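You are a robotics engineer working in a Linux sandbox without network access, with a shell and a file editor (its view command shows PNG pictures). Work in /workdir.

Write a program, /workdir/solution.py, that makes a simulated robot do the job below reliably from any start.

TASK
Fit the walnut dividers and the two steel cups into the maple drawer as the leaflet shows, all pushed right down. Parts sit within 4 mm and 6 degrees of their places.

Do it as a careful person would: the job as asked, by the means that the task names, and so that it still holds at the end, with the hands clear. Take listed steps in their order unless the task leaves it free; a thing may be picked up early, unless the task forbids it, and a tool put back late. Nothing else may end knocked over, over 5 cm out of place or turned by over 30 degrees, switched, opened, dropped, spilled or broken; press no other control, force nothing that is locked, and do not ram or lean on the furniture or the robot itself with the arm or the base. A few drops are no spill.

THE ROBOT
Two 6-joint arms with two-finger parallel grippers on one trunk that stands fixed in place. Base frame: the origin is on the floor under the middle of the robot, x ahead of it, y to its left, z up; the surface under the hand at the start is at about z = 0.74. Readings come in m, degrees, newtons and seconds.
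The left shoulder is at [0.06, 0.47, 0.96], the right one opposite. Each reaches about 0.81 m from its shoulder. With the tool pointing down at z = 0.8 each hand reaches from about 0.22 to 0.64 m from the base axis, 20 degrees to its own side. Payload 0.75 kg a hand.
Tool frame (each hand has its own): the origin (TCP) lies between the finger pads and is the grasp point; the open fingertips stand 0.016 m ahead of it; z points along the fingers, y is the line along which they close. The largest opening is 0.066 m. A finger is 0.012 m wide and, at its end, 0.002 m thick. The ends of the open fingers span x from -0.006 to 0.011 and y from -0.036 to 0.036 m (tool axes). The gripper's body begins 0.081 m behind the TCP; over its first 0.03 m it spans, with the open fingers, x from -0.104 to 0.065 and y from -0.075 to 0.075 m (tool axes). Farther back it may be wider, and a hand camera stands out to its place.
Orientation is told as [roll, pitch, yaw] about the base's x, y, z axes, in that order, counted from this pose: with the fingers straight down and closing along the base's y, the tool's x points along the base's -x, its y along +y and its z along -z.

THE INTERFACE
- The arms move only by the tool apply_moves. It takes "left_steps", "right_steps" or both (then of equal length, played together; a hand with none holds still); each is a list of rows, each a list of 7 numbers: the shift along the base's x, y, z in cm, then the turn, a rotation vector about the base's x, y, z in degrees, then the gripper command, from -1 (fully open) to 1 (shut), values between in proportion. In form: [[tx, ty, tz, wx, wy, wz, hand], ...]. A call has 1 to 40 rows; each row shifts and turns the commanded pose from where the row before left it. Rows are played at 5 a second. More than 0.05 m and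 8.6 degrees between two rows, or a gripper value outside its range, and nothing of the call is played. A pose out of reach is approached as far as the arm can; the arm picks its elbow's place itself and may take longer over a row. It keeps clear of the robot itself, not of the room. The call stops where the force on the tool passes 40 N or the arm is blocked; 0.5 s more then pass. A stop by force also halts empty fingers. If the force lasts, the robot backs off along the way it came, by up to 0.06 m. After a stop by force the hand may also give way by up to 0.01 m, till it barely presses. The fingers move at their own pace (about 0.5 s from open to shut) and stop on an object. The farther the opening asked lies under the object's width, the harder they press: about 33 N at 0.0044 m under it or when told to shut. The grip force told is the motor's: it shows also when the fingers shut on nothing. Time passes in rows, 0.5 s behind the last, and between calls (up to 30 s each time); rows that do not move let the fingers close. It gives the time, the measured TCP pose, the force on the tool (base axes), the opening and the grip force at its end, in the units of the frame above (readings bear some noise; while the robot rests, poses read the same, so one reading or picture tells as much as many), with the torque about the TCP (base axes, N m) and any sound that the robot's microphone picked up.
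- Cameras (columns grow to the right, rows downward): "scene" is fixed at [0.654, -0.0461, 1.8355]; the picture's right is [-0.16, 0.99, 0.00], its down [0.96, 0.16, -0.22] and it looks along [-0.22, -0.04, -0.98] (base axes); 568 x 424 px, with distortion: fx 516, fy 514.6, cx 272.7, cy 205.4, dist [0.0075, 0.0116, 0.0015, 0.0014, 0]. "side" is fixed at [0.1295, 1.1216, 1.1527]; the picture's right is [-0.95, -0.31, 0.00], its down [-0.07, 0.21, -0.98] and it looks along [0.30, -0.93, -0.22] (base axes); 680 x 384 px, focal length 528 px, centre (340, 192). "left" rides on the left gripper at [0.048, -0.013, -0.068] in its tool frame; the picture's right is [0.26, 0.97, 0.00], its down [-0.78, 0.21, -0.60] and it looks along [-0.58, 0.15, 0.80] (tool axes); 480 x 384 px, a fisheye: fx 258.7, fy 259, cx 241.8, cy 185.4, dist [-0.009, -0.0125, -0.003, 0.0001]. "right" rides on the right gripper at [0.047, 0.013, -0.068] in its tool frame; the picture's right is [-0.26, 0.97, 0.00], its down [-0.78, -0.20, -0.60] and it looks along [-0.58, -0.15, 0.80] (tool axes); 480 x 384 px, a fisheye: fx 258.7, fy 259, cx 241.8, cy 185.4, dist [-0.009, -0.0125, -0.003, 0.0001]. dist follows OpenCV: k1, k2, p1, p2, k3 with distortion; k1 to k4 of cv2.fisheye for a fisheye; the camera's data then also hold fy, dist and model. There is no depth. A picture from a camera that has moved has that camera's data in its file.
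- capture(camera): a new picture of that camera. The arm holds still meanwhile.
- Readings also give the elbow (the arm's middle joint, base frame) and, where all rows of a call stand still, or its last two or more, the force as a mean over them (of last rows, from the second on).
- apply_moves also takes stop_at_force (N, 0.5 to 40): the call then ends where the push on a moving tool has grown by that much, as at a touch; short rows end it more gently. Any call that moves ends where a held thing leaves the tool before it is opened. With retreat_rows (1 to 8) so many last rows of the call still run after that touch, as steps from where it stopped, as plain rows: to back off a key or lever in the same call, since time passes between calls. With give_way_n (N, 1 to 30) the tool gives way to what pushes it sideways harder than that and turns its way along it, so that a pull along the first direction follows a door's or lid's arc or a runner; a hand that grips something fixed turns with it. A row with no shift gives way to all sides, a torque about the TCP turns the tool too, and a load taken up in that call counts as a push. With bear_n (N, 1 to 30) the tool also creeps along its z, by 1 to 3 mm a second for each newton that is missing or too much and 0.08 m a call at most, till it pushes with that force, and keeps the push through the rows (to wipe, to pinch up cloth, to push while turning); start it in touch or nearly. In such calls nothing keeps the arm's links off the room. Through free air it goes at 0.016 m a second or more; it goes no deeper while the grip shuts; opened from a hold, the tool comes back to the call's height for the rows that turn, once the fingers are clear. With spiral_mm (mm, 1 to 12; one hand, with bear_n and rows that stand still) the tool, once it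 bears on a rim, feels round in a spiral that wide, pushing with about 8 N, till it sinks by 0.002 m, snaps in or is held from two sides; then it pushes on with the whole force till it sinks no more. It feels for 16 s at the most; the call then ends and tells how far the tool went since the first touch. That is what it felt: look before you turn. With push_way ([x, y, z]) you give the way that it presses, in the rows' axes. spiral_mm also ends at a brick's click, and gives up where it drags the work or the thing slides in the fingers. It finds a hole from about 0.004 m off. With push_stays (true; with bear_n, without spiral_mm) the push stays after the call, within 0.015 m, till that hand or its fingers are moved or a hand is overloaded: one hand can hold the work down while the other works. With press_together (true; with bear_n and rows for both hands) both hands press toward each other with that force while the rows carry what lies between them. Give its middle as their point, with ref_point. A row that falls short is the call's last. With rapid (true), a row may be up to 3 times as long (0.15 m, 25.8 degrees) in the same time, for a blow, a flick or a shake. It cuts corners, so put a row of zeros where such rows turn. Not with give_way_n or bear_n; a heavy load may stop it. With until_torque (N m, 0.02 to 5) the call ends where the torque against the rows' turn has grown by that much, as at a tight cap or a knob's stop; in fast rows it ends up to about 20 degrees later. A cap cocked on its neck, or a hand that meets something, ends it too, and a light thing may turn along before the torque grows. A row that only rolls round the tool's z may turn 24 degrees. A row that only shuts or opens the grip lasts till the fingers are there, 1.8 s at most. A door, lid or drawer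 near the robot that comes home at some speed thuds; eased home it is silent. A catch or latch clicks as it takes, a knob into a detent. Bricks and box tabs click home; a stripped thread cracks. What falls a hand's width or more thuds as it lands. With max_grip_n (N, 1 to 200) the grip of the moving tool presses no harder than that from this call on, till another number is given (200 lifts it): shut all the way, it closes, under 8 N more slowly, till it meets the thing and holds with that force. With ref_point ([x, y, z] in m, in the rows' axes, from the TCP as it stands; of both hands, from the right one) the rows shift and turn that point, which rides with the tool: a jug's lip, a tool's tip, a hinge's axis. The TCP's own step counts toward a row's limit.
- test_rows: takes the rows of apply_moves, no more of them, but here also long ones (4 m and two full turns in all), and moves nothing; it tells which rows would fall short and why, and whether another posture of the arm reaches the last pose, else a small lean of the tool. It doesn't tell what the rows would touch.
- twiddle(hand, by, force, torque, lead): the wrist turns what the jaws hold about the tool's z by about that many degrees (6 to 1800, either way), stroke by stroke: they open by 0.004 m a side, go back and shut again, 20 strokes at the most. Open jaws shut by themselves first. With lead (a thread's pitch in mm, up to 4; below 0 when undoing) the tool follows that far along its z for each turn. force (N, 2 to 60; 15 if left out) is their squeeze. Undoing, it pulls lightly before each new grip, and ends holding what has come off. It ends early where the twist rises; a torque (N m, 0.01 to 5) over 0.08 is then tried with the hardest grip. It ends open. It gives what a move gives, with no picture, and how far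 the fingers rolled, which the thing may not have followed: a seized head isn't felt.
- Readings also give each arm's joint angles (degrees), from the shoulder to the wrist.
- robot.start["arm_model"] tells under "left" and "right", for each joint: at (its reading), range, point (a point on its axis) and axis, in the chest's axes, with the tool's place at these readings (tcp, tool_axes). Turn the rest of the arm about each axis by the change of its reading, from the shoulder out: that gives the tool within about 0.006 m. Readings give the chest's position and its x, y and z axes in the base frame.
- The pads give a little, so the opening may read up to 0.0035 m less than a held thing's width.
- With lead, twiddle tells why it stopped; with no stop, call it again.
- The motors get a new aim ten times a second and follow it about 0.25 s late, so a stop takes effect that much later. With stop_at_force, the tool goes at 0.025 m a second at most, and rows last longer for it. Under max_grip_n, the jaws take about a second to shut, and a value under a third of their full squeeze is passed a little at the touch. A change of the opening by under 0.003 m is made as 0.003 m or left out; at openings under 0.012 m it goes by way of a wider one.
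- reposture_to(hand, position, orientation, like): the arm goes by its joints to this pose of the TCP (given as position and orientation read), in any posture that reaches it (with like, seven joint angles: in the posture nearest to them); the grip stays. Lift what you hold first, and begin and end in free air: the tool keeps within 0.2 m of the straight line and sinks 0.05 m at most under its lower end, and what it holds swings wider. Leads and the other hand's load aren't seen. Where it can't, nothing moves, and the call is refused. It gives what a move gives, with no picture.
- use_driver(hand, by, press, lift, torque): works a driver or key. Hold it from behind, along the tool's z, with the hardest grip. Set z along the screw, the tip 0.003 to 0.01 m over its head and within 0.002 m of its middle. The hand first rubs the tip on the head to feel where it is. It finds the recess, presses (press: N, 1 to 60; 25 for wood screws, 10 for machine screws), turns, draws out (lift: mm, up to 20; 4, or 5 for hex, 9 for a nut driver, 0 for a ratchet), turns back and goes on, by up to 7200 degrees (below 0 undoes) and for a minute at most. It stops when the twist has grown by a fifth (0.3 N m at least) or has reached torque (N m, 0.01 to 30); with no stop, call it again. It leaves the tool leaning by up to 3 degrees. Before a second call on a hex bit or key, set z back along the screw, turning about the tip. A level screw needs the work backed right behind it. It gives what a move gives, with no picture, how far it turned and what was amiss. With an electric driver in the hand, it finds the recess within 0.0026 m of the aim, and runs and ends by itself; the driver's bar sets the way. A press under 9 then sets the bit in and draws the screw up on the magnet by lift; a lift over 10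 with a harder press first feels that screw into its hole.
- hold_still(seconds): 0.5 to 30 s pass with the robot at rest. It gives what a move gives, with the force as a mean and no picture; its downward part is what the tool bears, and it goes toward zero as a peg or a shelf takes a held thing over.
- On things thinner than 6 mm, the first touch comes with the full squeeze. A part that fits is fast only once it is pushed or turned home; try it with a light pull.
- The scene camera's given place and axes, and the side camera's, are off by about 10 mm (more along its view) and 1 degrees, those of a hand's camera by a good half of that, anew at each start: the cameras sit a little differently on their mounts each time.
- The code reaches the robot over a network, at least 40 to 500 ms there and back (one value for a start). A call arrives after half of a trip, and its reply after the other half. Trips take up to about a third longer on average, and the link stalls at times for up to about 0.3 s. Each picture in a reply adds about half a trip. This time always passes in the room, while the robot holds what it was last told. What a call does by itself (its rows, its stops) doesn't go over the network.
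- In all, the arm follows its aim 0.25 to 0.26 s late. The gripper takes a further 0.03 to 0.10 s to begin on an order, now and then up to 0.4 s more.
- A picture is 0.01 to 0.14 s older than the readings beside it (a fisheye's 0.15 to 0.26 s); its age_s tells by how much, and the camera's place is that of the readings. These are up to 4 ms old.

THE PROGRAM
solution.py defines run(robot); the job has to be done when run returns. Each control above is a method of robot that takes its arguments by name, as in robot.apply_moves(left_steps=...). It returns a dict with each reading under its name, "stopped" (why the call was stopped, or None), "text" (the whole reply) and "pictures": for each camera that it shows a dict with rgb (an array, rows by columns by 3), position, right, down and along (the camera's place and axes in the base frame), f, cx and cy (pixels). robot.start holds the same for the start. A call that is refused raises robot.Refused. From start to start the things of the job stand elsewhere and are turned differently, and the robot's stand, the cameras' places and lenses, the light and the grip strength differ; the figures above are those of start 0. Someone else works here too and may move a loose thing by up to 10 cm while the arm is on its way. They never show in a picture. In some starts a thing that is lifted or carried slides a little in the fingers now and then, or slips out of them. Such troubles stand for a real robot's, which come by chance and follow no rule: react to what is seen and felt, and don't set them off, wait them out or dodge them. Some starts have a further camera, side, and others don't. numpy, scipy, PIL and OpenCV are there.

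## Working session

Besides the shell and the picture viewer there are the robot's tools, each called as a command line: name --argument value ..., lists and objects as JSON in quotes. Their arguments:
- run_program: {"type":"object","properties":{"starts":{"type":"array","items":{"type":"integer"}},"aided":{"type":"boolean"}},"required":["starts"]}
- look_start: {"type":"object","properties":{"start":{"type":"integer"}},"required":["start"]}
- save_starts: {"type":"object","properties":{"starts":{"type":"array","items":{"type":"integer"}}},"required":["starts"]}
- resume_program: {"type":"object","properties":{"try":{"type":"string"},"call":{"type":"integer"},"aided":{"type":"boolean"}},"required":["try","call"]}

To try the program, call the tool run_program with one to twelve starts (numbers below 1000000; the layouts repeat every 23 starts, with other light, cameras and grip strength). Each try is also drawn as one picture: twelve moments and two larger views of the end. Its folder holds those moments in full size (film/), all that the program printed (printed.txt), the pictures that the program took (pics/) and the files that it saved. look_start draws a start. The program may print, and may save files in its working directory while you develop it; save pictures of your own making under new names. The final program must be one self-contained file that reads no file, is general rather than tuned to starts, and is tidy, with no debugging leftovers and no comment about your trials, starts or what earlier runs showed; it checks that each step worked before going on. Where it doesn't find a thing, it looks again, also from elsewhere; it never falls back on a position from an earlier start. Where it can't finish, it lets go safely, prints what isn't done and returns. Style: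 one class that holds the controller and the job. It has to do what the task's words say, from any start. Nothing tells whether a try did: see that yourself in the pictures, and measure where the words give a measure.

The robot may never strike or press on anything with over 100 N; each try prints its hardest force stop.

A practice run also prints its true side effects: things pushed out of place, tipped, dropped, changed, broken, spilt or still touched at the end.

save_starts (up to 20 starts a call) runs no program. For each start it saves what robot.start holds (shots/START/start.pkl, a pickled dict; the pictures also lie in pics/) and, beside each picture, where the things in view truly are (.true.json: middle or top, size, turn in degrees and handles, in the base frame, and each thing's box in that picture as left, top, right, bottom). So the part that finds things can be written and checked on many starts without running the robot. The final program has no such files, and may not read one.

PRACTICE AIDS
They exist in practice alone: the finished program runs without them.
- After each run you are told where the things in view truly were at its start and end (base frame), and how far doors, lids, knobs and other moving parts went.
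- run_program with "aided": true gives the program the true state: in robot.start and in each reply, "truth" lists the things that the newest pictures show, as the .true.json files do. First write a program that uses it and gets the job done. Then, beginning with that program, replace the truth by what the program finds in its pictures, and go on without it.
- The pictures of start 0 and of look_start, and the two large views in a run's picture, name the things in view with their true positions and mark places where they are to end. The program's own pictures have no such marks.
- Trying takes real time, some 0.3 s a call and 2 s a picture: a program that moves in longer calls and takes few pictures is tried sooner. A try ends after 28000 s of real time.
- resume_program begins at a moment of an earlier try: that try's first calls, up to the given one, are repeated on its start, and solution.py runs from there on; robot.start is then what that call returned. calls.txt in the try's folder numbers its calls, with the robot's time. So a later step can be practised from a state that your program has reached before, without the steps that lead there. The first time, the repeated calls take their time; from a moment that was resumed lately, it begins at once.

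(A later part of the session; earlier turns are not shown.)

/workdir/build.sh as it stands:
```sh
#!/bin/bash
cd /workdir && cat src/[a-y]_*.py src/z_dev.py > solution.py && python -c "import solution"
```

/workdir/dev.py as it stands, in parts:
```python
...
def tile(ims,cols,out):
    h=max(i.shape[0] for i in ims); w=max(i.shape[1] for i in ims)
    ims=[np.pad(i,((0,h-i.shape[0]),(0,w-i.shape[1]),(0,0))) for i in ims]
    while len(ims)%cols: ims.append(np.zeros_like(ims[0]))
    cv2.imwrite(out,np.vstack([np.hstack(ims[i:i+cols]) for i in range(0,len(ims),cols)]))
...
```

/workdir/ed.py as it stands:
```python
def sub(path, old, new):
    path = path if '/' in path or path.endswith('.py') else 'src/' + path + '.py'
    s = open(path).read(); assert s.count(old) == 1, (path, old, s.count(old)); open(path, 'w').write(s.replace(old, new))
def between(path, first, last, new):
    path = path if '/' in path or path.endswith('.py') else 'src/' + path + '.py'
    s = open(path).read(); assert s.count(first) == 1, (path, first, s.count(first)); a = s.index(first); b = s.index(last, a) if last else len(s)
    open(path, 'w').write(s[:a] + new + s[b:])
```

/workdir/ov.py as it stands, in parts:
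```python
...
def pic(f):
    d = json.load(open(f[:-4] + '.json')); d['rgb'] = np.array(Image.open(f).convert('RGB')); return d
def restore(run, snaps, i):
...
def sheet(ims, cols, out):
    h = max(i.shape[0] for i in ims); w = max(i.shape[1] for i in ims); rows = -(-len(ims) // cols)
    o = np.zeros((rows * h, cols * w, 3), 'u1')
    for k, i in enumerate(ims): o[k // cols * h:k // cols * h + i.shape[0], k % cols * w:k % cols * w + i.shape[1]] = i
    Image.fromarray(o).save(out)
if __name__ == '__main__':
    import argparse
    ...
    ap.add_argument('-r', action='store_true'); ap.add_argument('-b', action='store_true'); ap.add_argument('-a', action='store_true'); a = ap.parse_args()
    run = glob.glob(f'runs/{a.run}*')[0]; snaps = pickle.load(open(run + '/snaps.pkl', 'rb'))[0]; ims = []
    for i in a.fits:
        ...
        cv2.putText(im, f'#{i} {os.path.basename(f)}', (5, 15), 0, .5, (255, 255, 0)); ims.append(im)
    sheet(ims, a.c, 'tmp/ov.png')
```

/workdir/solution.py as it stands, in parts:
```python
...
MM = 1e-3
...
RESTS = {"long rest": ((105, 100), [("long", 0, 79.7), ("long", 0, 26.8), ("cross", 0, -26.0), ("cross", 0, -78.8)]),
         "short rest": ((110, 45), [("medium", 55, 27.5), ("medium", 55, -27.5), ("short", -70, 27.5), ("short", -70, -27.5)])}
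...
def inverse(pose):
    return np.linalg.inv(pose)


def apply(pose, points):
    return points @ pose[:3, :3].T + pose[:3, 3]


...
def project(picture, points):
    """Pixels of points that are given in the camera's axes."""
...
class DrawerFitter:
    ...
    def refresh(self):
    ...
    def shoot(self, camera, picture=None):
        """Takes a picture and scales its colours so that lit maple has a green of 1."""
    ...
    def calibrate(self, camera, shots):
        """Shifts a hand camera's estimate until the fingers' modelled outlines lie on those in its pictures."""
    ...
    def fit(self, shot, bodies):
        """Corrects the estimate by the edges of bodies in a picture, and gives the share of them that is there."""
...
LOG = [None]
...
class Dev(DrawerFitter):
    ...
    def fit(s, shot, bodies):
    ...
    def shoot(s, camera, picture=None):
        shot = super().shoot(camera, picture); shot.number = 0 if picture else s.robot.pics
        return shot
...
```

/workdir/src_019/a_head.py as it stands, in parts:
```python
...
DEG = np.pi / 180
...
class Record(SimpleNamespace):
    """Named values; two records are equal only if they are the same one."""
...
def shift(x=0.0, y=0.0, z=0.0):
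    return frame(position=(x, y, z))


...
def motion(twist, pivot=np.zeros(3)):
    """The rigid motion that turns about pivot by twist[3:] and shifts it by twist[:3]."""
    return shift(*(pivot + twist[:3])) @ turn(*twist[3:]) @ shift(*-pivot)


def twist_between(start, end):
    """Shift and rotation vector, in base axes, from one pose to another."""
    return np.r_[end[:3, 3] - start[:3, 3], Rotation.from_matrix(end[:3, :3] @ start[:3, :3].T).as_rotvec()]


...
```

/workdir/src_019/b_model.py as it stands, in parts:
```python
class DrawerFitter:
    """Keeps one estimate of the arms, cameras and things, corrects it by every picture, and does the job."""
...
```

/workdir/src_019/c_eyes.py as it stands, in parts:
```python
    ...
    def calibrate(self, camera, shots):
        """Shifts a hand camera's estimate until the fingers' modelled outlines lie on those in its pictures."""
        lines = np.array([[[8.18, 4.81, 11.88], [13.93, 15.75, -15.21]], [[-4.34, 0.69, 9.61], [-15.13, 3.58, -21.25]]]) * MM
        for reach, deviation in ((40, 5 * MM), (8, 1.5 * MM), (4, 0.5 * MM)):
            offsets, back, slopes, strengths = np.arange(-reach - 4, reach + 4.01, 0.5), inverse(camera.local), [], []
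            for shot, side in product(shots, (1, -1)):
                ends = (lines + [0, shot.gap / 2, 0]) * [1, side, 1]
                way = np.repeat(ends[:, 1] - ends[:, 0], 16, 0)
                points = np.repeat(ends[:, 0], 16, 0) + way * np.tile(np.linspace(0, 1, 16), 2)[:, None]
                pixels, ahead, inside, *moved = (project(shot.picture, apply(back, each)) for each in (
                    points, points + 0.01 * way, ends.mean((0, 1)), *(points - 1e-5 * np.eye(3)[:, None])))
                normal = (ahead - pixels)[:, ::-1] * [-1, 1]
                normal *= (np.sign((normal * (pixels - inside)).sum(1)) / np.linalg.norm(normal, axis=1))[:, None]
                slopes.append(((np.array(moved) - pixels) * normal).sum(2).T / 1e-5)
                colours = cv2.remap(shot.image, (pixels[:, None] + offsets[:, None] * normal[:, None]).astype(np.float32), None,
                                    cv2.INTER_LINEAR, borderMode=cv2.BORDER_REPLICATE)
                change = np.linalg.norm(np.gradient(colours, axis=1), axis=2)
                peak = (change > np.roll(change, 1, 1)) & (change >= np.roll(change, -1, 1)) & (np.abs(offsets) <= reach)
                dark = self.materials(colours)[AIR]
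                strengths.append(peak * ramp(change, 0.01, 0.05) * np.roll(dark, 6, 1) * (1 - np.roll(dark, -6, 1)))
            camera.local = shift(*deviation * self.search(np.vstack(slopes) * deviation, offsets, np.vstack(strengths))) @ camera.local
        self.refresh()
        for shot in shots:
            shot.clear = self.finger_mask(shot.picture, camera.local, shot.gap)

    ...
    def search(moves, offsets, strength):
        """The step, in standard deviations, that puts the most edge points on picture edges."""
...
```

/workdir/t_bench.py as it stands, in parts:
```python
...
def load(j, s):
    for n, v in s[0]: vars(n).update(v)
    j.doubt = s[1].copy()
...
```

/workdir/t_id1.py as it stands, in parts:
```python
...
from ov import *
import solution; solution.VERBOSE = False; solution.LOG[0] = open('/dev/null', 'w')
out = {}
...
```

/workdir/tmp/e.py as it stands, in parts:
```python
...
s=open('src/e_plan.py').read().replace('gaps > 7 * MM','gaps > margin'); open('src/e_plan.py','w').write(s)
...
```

```bash
cd /workdir; export OMP_NUM_THREADS=1 OPENBLAS_NUM_THREADS=1; cat > t_cal.py <<'E'
from ov import *
import solution; solution.VERBOSE = False; solution.LOG[0] = open('/dev/null', 'w')
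def setup(r, name):
    run = 'runs/' + r.replace('_', '_start'); snaps = pickle.load(open(run + '/snaps.pkl', 'rb'))[0]
    idx = [i for i, s in enumerate(snaps[:80]) if (sn := pickle.loads(s))['nodes'][sn['cam']]['name'] == name and sn['nodes'][sn['bodies'][0]]['kind'] == 'drawer']
    j, shot, bodies, f = restore(run, snaps, idx[0])
    cam = shot.camera; g = lambda sn: [n for n in sn['nodes'] if n['kind'] == 'camera' and n['name'] == name][0]['local']
    given, last = g(pickle.loads(snaps[0])), g(pickle.loads(snaps[-1]))
    cal = cam.local; cam.local = given; j.refresh()
    s0 = j.shoot(cam, pic(f'{run}/pics/000_{name}.png')); s0.gap = shot.gap = .0659
    return j, cam, [s0, shot], given, cal, last
def lines_on(shot, local, scale=1.5):
    im = cv2.resize((255 * (shot.picture['rgb'] / 255.) ** .6).astype('u1'), None, fx=scale, fy=scale, interpolation=cv2.INTER_CUBIC)
    lines = np.array([[[8.18, 4.81, 11.88], [13.93, 15.75, -15.21]], [[-4.34, 0.69, 9.61], [-15.13, 3.58, -21.25]]]) * MM
    for m, col in zip(local, ((255, 0, 0), (0, 255, 0), (0, 120, 255))):
        for side in (1, -1):
            for a, b in (lines + [0, shot.gap / 2, 0]) * [1, side, 1]:
                for p in project(shot.picture, apply(inverse(m), np.linspace(a, b, 10))):
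                    cv2.circle(im, tuple(np.round(((p + .5) * scale - .5) * 16).astype(int)), 18, col, -1, cv2.LINE_AA, 4)
    return im[::-1, ::-1].copy()
if __name__ == '__main__':
    ims = []
    for a in sys.argv[1:]:
        r, name = a.split(':'); j, cam, shots, given, cal, last = setup(r, name)
        j.calibrate(cam, shots); print(a, given[:3, 3] / MM, cal[:3, 3] / MM, cam.local[:3, 3] / MM, last[:3, 3] / MM)
        ims += [lines_on(s, [cam.local, last]) for s in shots]
    sheet(ims, 2, 'tmp/ov.png')
E
python t_cal.py 019_236:left 019_245:left
```

```text
019_236:left [ 47.9 -12.  -68.7] [ 42.6  -5.5 -69.9] [ 42.7  -5.4 -70.1] [ 39.7  -9.7 -65.7]
019_245:left [ 42.5 -10.7 -62.2] [ 47.7 -20.6 -69.4] [ 47.7 -20.6 -69.4] [ 50.8 -19.8 -73.2]
```

View /workdir/tmp/ov.png

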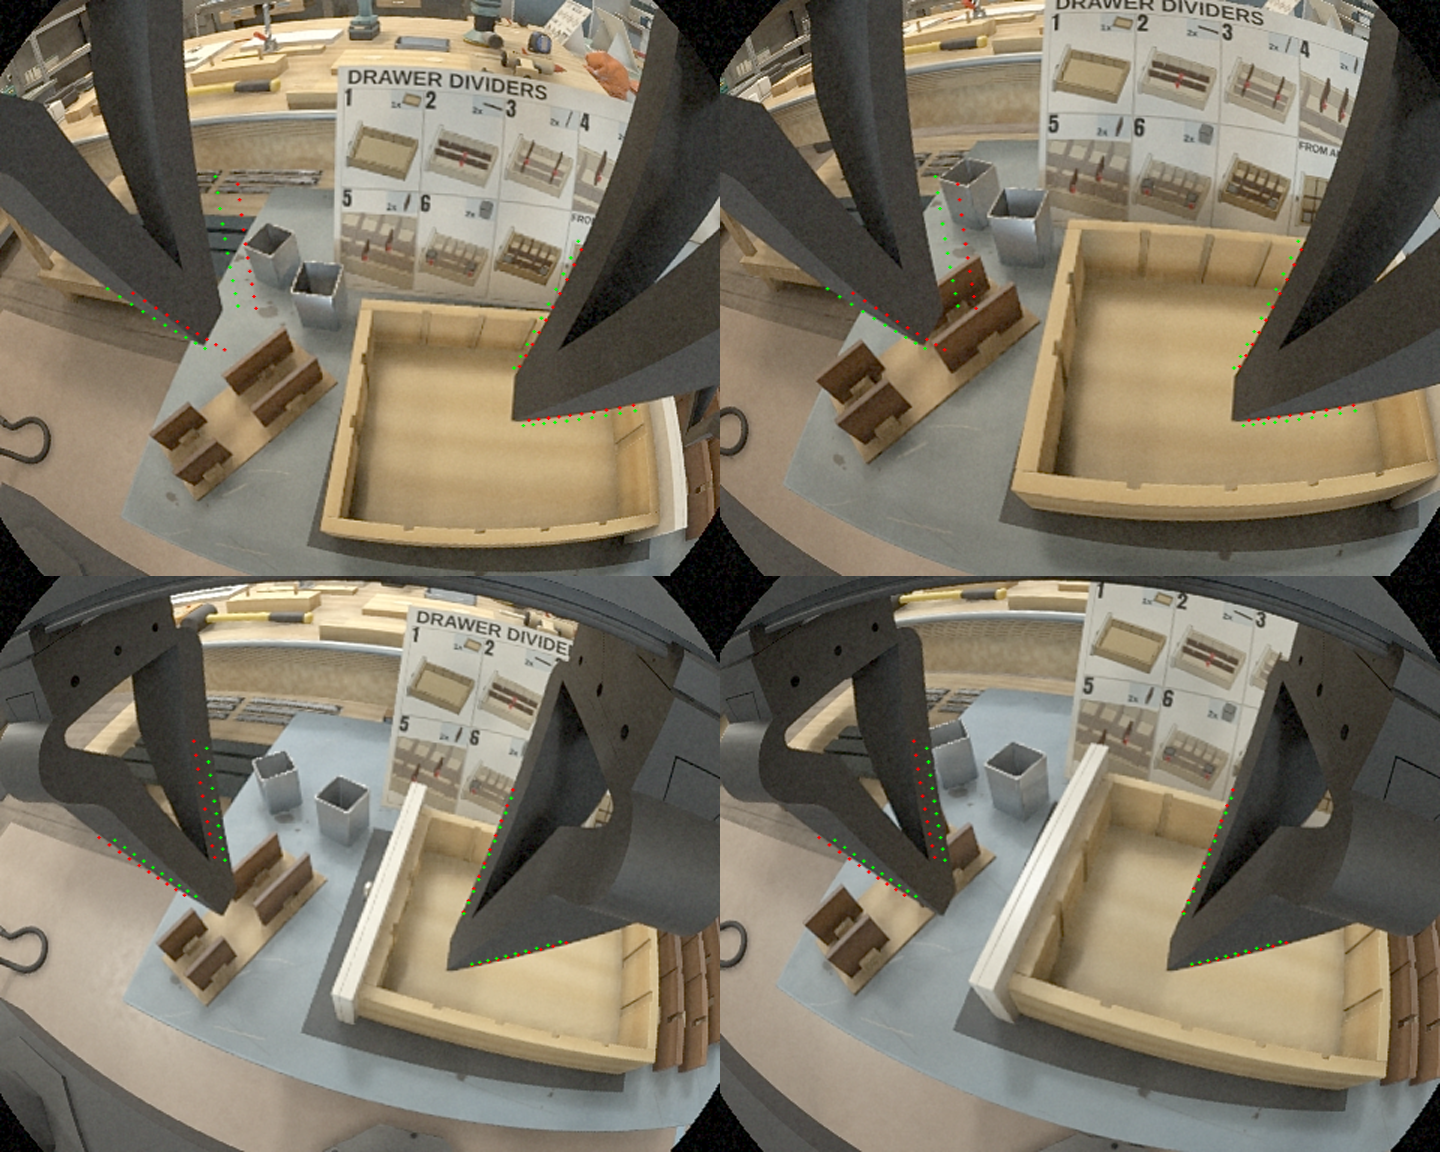

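```bash
cd /workdir; export OMP_NUM_THREADS=1 OPENBLAS_NUM_THREADS=1; cat > t_cal2.py <<'E'
from t_cal import *
import inspect, textwrap, time
np.set_printoptions(precision=1, suppress=True, linewidth=200)
LINES = np.array([[[8.18, 4.81, 11.88], [13.93, 15.75, -15.21]], [[-4.34, 0.69, 9.61], [-15.13, 3.58, -21.25]]]) * MM
def match(j, shots, local):
    out = np.zeros((2, 2))
    for shot in shots:
        for k, side in enumerate((1, -1)):
            ends = (LINES + [0, shot.gap / 2, 0]) * [1, side, 1]
            for l, (a, b) in enumerate(ends):
                px = project(shot.picture, apply(inverse(local), np.linspace(a, b, 16))); n = np.gradient(px, axis=0)[:, ::-1] * [-1, 1]; n /= np.linalg.norm(n, axis=1)[:, None]
                off = np.arange(-4, 4.01, .5); c = cv2.remap(shot.image, (px[:, None] + off[:, None] * n[:, None]).astype('f4'), None, cv2.INTER_LINEAR)
                ch = np.linalg.norm(np.gradient(c, axis=1), axis=2); out[k, l] += (abs(off[ch.argmax(1)]) < 1.1).mean() / len(shots)
    return out.ravel()
def variant(stages):
    src = textwrap.dedent(inspect.getsource(DrawerFitter.calibrate)); a = src.index('for reach, deviation in'); b = src.index('\n', a)
    ns = dict(vars(solution)); exec(src[:a] + f'for reach, deviation in {stages}:' + src[b:], ns); return ns['calibrate']
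if not os.path.exists('tmp/cal.pkl'):
    data = []
    for run in sorted(glob.glob('runs/01[02679]_start*')):
        for name in ('left', 'right'):
            try: j, cam, shots, given, cal, last = setup(run[5:].replace('start', ''), name)
            except Exception as e: continue
            data.append((run[5:], name, [dict(picture=s.picture, image=s.image, gap=s.gap) for s in shots], given, last))
    pickle.dump(data, open('tmp/cal.pkl', 'wb'))
data = pickle.load(open('tmp/cal.pkl', 'rb'))
V = [variant(s) for s in eval(sys.argv[1])] if len(sys.argv) > 1 else [DrawerFitter.calibrate]
j = DrawerFitter.__new__(DrawerFitter); j.nodes = []; bad = np.zeros(len(V))
for run, name, shots, given, last in data:
    shots = [Record(**s) for s in shots]; out = []; show = False
    for k, v in enumerate(V):
        cam = Record(local=given.copy()); v(j, cam, shots); m = match(j, shots, cam.local); show |= m.min() < .45; bad[k] += m.min() < .45
        out += [(cam.local[:3, 3] - given[:3, 3]) / MM, m]
    if show: print(run, name, *out)
print(len(data), bad)
E
time python t_cal2.py "['((40,5*MM),(8,1.5*MM),(4,.5*MM))','((45,6*MM),(35,6*MM),(20,4*MM),(8,1.5*MM),(4,.5*MM))']"
```

```text
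010_start11 left [ 1.9 -7.6 -3.8] [0. 1. 1. 1.] [ 1.9 -7.6 -3.9] [0.  0.9 1.  1. ]
012_start46 left [-9.1 -2.2  8.1] [0.1 0.9 0.5 0.9] [-9.  -2.2  7.9] [0.1 0.9 0.4 0.9]
012_start46 right [-3.6  4.3  3.3] [0.8 1.  0.1 0.8] [-3.6  4.3  3.4] [0.8 1.  0.1 0.8]
012_start51 left [-8.8  5.2  0. ] [0.5 0.9 0.8 1. ] [-8.8  5.2 -0.2] [0.4 0.9 0.8 1. ]
012_start52 left [ 3.2 -1.9 -0.6] [1.  0.2 1.  1. ] [ 5.6 -1.1 -6.7] [0.7 1.  0.8 1. ]
019_start230 left [3.3 2.7 1.5] [0.4 0.9 1.  1. ] [3.3 2.7 1.6] [0.4 0.9 1.  1. ]
019_start236 left [-5.2  6.6 -1.3] [0.4 0.3 1.  1. ] [-10.9   2.8  13.6] [0.8 0.9 1.  1. ]
019_start240 left [-6.5 -2.1 -1. ] [0.8 0.8 1.  0. ] [-4.9 -4.1 -7. ] [0.9 0.9 1.  0.9]
019_start241 left [-4.9  6.6  4.8] [1.  0.7 1.  0.1] [-6.4  7.9  9.9] [1.  0.8 1.  0.9]
019_start245 left [ 5.2 -9.9 -7.3] [0.8 0.  0.7 1. ] [  9.1  -9.3 -18.2] [0.9 0.8 1.  1. ]
019_start245 right [-4.8 -1.1 -4.5] [1.  0.2 1.  0.8] [-6.3 -2.8  0.8] [1.  1.  0.5 0.8]
59 [10.  5.]
real	0m11.073s
user	0m9.090s
sys	0m1.338s
```

```bash
cd /workdir; export OMP_NUM_THREADS=1 OPENBLAS_NUM_THREADS=1; cat > t_cal3.py <<'E'
import sys; stages = eval(sys.argv[1]); sys.argv[1:] = ["[]"]
from t_cal2 import *
ref = variant('((45,6*MM),(35,6*MM),(20,4*MM),(20,4*MM),(8,1.5*MM),(4,.5*MM))')
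V = [variant(s) if s else DrawerFitter.calibrate for s in stages]; rng = np.random.default_rng(1); errs = []; T = []
for run, name, shots, given, last in data:
    shots = [Record(**s) for s in shots]; cam = Record(local=given.copy()); ref(j, cam, shots); true = cam.local; T.append((true - given)[:3, 3] / MM)
    for k in range(3):
        d = rng.normal(size=3) * [6, 6, 8] * MM; e = []
        for v in V:
            cam = Record(local=shift(*d) @ true); v(j, cam, shots); e.append(np.linalg.norm(cam.local[:3, 3] - true[:3, 3]) / MM)
        errs.append(e)
        if e[-1] > 1.5: print(run, name, d / MM, np.array(e))
errs = np.array(errs); print('true std', np.std(T, 0), 'fail', (errs > 1.5).sum(0), 'of', len(errs), 'median', np.median(errs, 0).round(2).tolist())
E
time python t_cal3.py "['((40,5*MM),(8,1.5*MM),(4,.5*MM))','((45,6*MM),(35,6*MM),(20,4*MM),(8,1.5*MM),(4,.5*MM))','((70,8*MM),(50,8*MM),(35,6*MM),(20,4*MM),(8,1.5*MM),(4,.5*MM))']"
```

```text
59 []
012_start46 left [10.5 -0.7 -5.5] [1.1 0.  7.6]
012_start46 left [ 0.2  0.1 -5.7] [7.5 7.8 8. ]
012_start46 right [ 3.7 15.3 -8. ] [11.9  6.1  6.2]
012_start51 left [ 3.   1.  -7.5] [7.9 8.1 8. ]
012_start51 left [ -4.7   0.5 -12.4] [11.4  8.6  8.2]
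true std [4.9 3.8 6.1] fail [35  9  5] of 177 median [0.12, 0.03, 0.03]
real	0m40.741s
user	0m36.477s
sys	0m2.665s
```

```bash
cd /workdir; export OMP_NUM_THREADS=1 OPENBLAS_NUM_THREADS=1; python - <<'E'
from ed import *
sub('c_eyes', "for reach, deviation in ((40, 5 * MM), (8, 1.5 * MM), (4, 0.5 * MM)):", "for reach, deviation in zip((70, 50, 35, 20, 8, 4), np.array([8, 8, 6, 4, 1.5, 0.5]) * MM):")
E
./build.sh; python - <<'E'
from t_cal import *
np.set_printoptions(precision=1, suppress=True)
data = pickle.load(open('tmp/cal.pkl', 'rb')); j = DrawerFitter.__new__(DrawerFitter); j.nodes = []; ims = []
for run, name, shots, given, last in data:
    if (run, name) in (('012_start46', 'left'), ('012_start46', 'right'), ('012_start51', 'left'), ('010_start11', 'left')):
        shots = [Record(**s) for s in shots]; cam = Record(local=given.copy()); j.calibrate(cam, shots); print(run, name, (cam.local - given)[:3, 3] / MM)
        ims.append(lines_on(shots[1], [cam.local]))
sheet(ims, 2, 'tmp/ov.png')
E
```

```text
010_start11 left [ 1.9 -7.6 -3.8]
012_start46 left [-7.2 -4.8  1.1]
012_start46 right [-3.6  4.3  3.4]
012_start51 left [-8.8  5.2 -0.2]
```

View /workdir/tmp/ov.png

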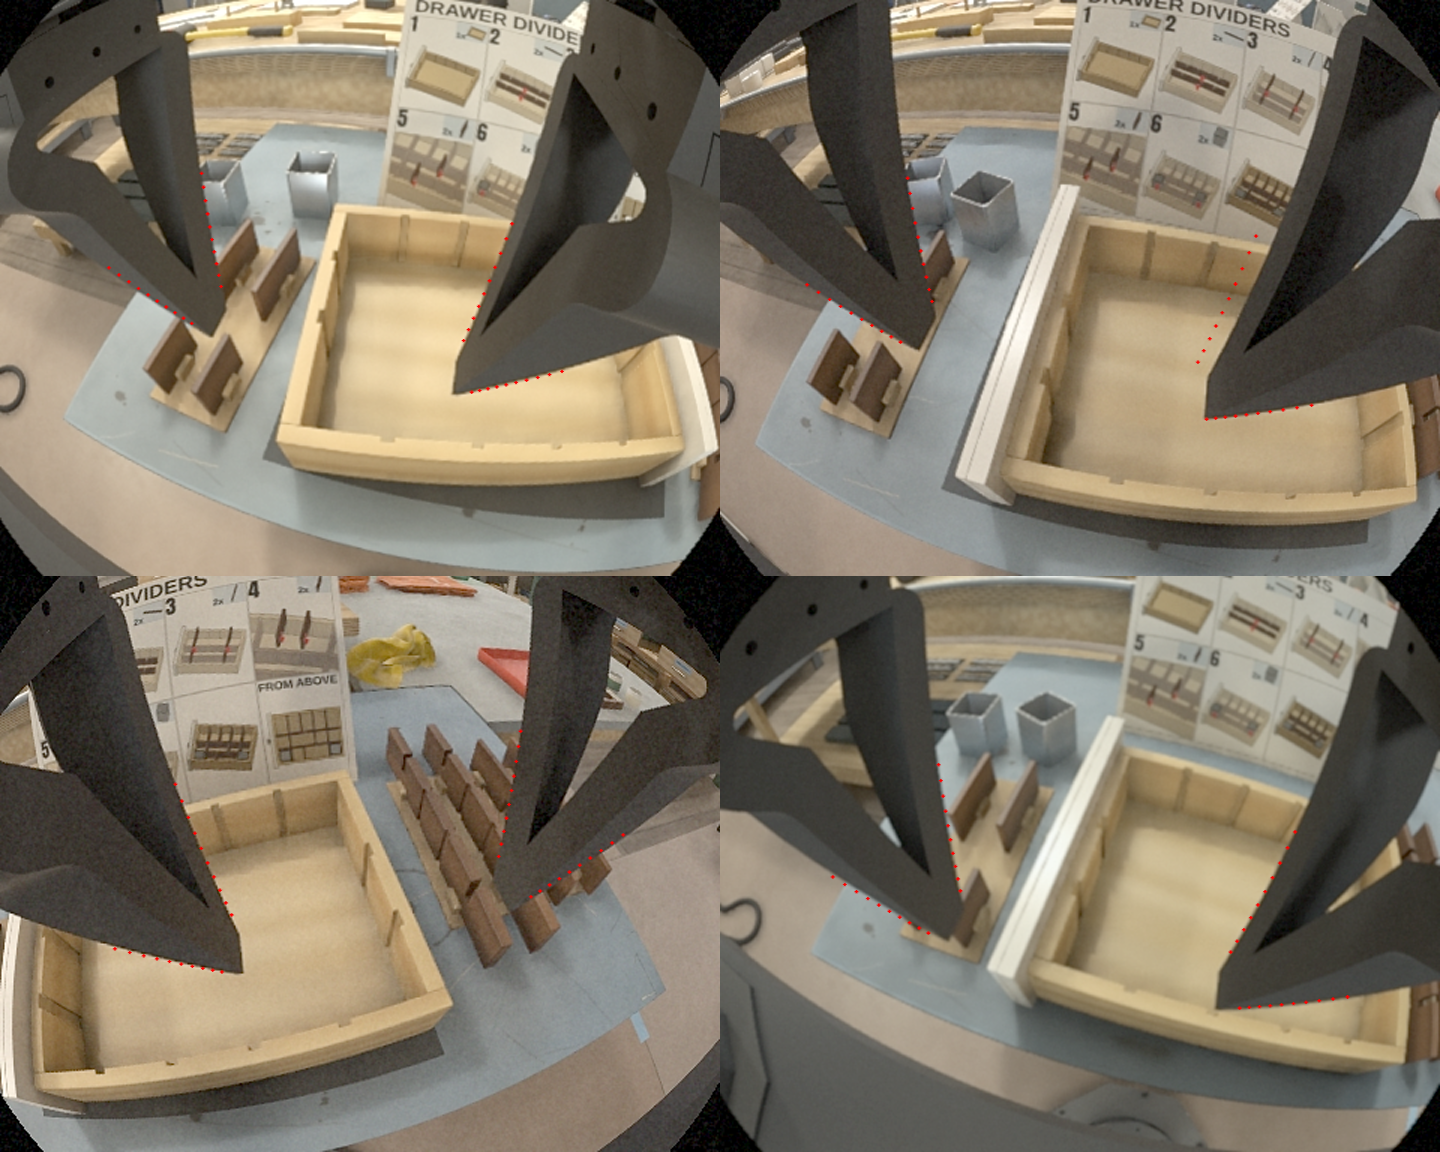

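```bash
cd /workdir; export OMP_NUM_THREADS=1 OPENBLAS_NUM_THREADS=1; python - <<'E'
from ed import *
sub('c_eyes', "for reach, deviation in zip((70, 50, 35, 20, 8, 4), np.array([8, 8, 6, 4, 1.5, 0.5]) * MM):", "for reach, shifts, turns in ((70, 8, 1), (50, 8, 1), (35, 6, 0.7), (20, 4, 0.5), (8, 1.5, 0.3), (4, 0.5, 0.2)):")
sub('c_eyes', "slopes.append(((np.array(moved) - pixels) * normal).sum(2).T / 1e-5)", "slope = ((np.array(moved) - pixels) * normal).sum(2).T / 1e-5\n                slopes.append(np.c_[slope, np.cross(points, slope)])")
sub('c_eyes', "            camera.local = shift(*deviation * self.search(np.vstack(slopes) * deviation, offsets, np.vstack(strengths))) @ camera.local", "            deviations = np.repeat([shifts * MM, turns * DEG], 3)\n            camera.local = motion(deviations * self.search(np.vstack(slopes) * deviations, offsets, np.vstack(strengths))) @ camera.local")
E
./build.sh; sed -i 's/for reach, deviation in/for reach, shifts, turns in/g' t_cal2.py; cat > t_cal4.py <<'E'
import sys; stages = eval(sys.argv[1]); sys.argv[1:] = ["[]"]
from t_cal2 import *
V = [variant(s) if s else DrawerFitter.calibrate for s in stages]; rng = np.random.default_rng(1)
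for v in V:
    errs, R, M = [], [], []
    for run, name, shots, given, last in data:
        shots = [Record(**s) for s in shots]; cam = Record(local=given.copy()); v(j, cam, shots); true = cam.local; m = match(j, shots, true); M.append(m.mean())
        R.append(np.r_[twist_between(given, true)[3:], twist_between(given, last)[3:]] / DEG * [1, 1, 1, 1, 1, 1] * (np.tile([-1, 1, -1], 2) if name == 'right' else 1))
        if m.min() < .45: print('  low', run, name, m, R[-1])
        for k in range(2):
            d = rng.normal(size=3) * [6, 6, 8] * MM
            cam = Record(local=shift(*d + true[:3, 3] - given[:3, 3]) @ given); v(j, cam, shots); errs.append(np.linalg.norm((cam.local @ inverse(true))[:3, 3]) / MM)
            if errs[-1] > 1: print('  err', run, name, d / MM, errs[-1])
    R = np.array(R); errs = np.array(errs)
    print('fail', (errs > 1).sum(), 'of', len(errs), 'med %.2f match %.3f' % (np.median(errs), np.mean(M)), 'rot mean', R.mean(0).round(2).tolist(), 'std', R.std(0).round(2).tolist(), 'corr', [round(np.corrcoef(R[:, i], R[:, i + 3])[0, 1], 2) for i in range(3)])
E
time python t_cal4.py "[None]"
```

```text
59 []
fail 0 of 118 med 0.03 match 0.938 rot mean [-0.05, -0.01, 0.08, -0.06, -0.05, -0.08] std [0.16, 0.04, 0.3, 0.41, 0.32, 0.29] corr [np.float64(0.36), np.float64(-0.01), np.float64(0.64)]
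real	0m16.338s
user	0m14.738s
sys	0m1.217s
```

```bash
cd /workdir; export OMP_NUM_THREADS=1 OPENBLAS_NUM_THREADS=1; cat > t_lug.py <<'E'
from ov import *
import solution; solution.VERBOSE = False; solution.LOG[0] = open('/dev/null', 'w')
run = 'runs/019_start233'; snaps = pickle.load(open(run + '/snaps.pkl', 'rb'))[0]; S = [pickle.loads(s) for s in snaps]
ims = []
for kind in ('cross', 'short'):
    idx = [i for i, sn in enumerate(S) if (b := sn['nodes'][sn['bodies'][0]])['kind'] == kind and b['parent'] is not None and sn['nodes'][b['parent']]['kind'] in RESTS and sum(n['parent'] == b['parent'] for n in sn['nodes']) == 1]
    j, shot, bodies, f = restore(run, snaps, idx[0]); rest = bodies[0].parent; j.fit(shot, bodies)
    for z in (6, 18):
        X, Y = np.meshgrid(np.arange(-130, 130, 1 / 3), np.arange(110, -110, -1 / 3)); P = np.stack([X, Y, 0 * X + z], -1) * MM
        px = project(shot.picture, apply(inverse(shot.camera.pose) @ rest.pose, P)).astype('f4')
        im = (255 * (cv2.remap(shot.picture['rgb'], px, None, cv2.INTER_CUBIC) / 255.) ** .7).astype('u1')
        for x in range(-120, 121, 20): cv2.line(im, (3 * (x + 130), 0), (3 * (x + 130), 660), (0, 90, 255) if x % 100 else (255, 0, 0), 1)
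        for y in range(-100, 101, 20): cv2.line(im, (0, 3 * (110 - y)), (780, 3 * (110 - y)), (0, 90, 255) if y % 100 else (255, 0, 0), 1)
        ims.append(im)
sheet(ims, 2, 'tmp/ov.png')
E
python t_lug.py
```

```text
(no output)
```

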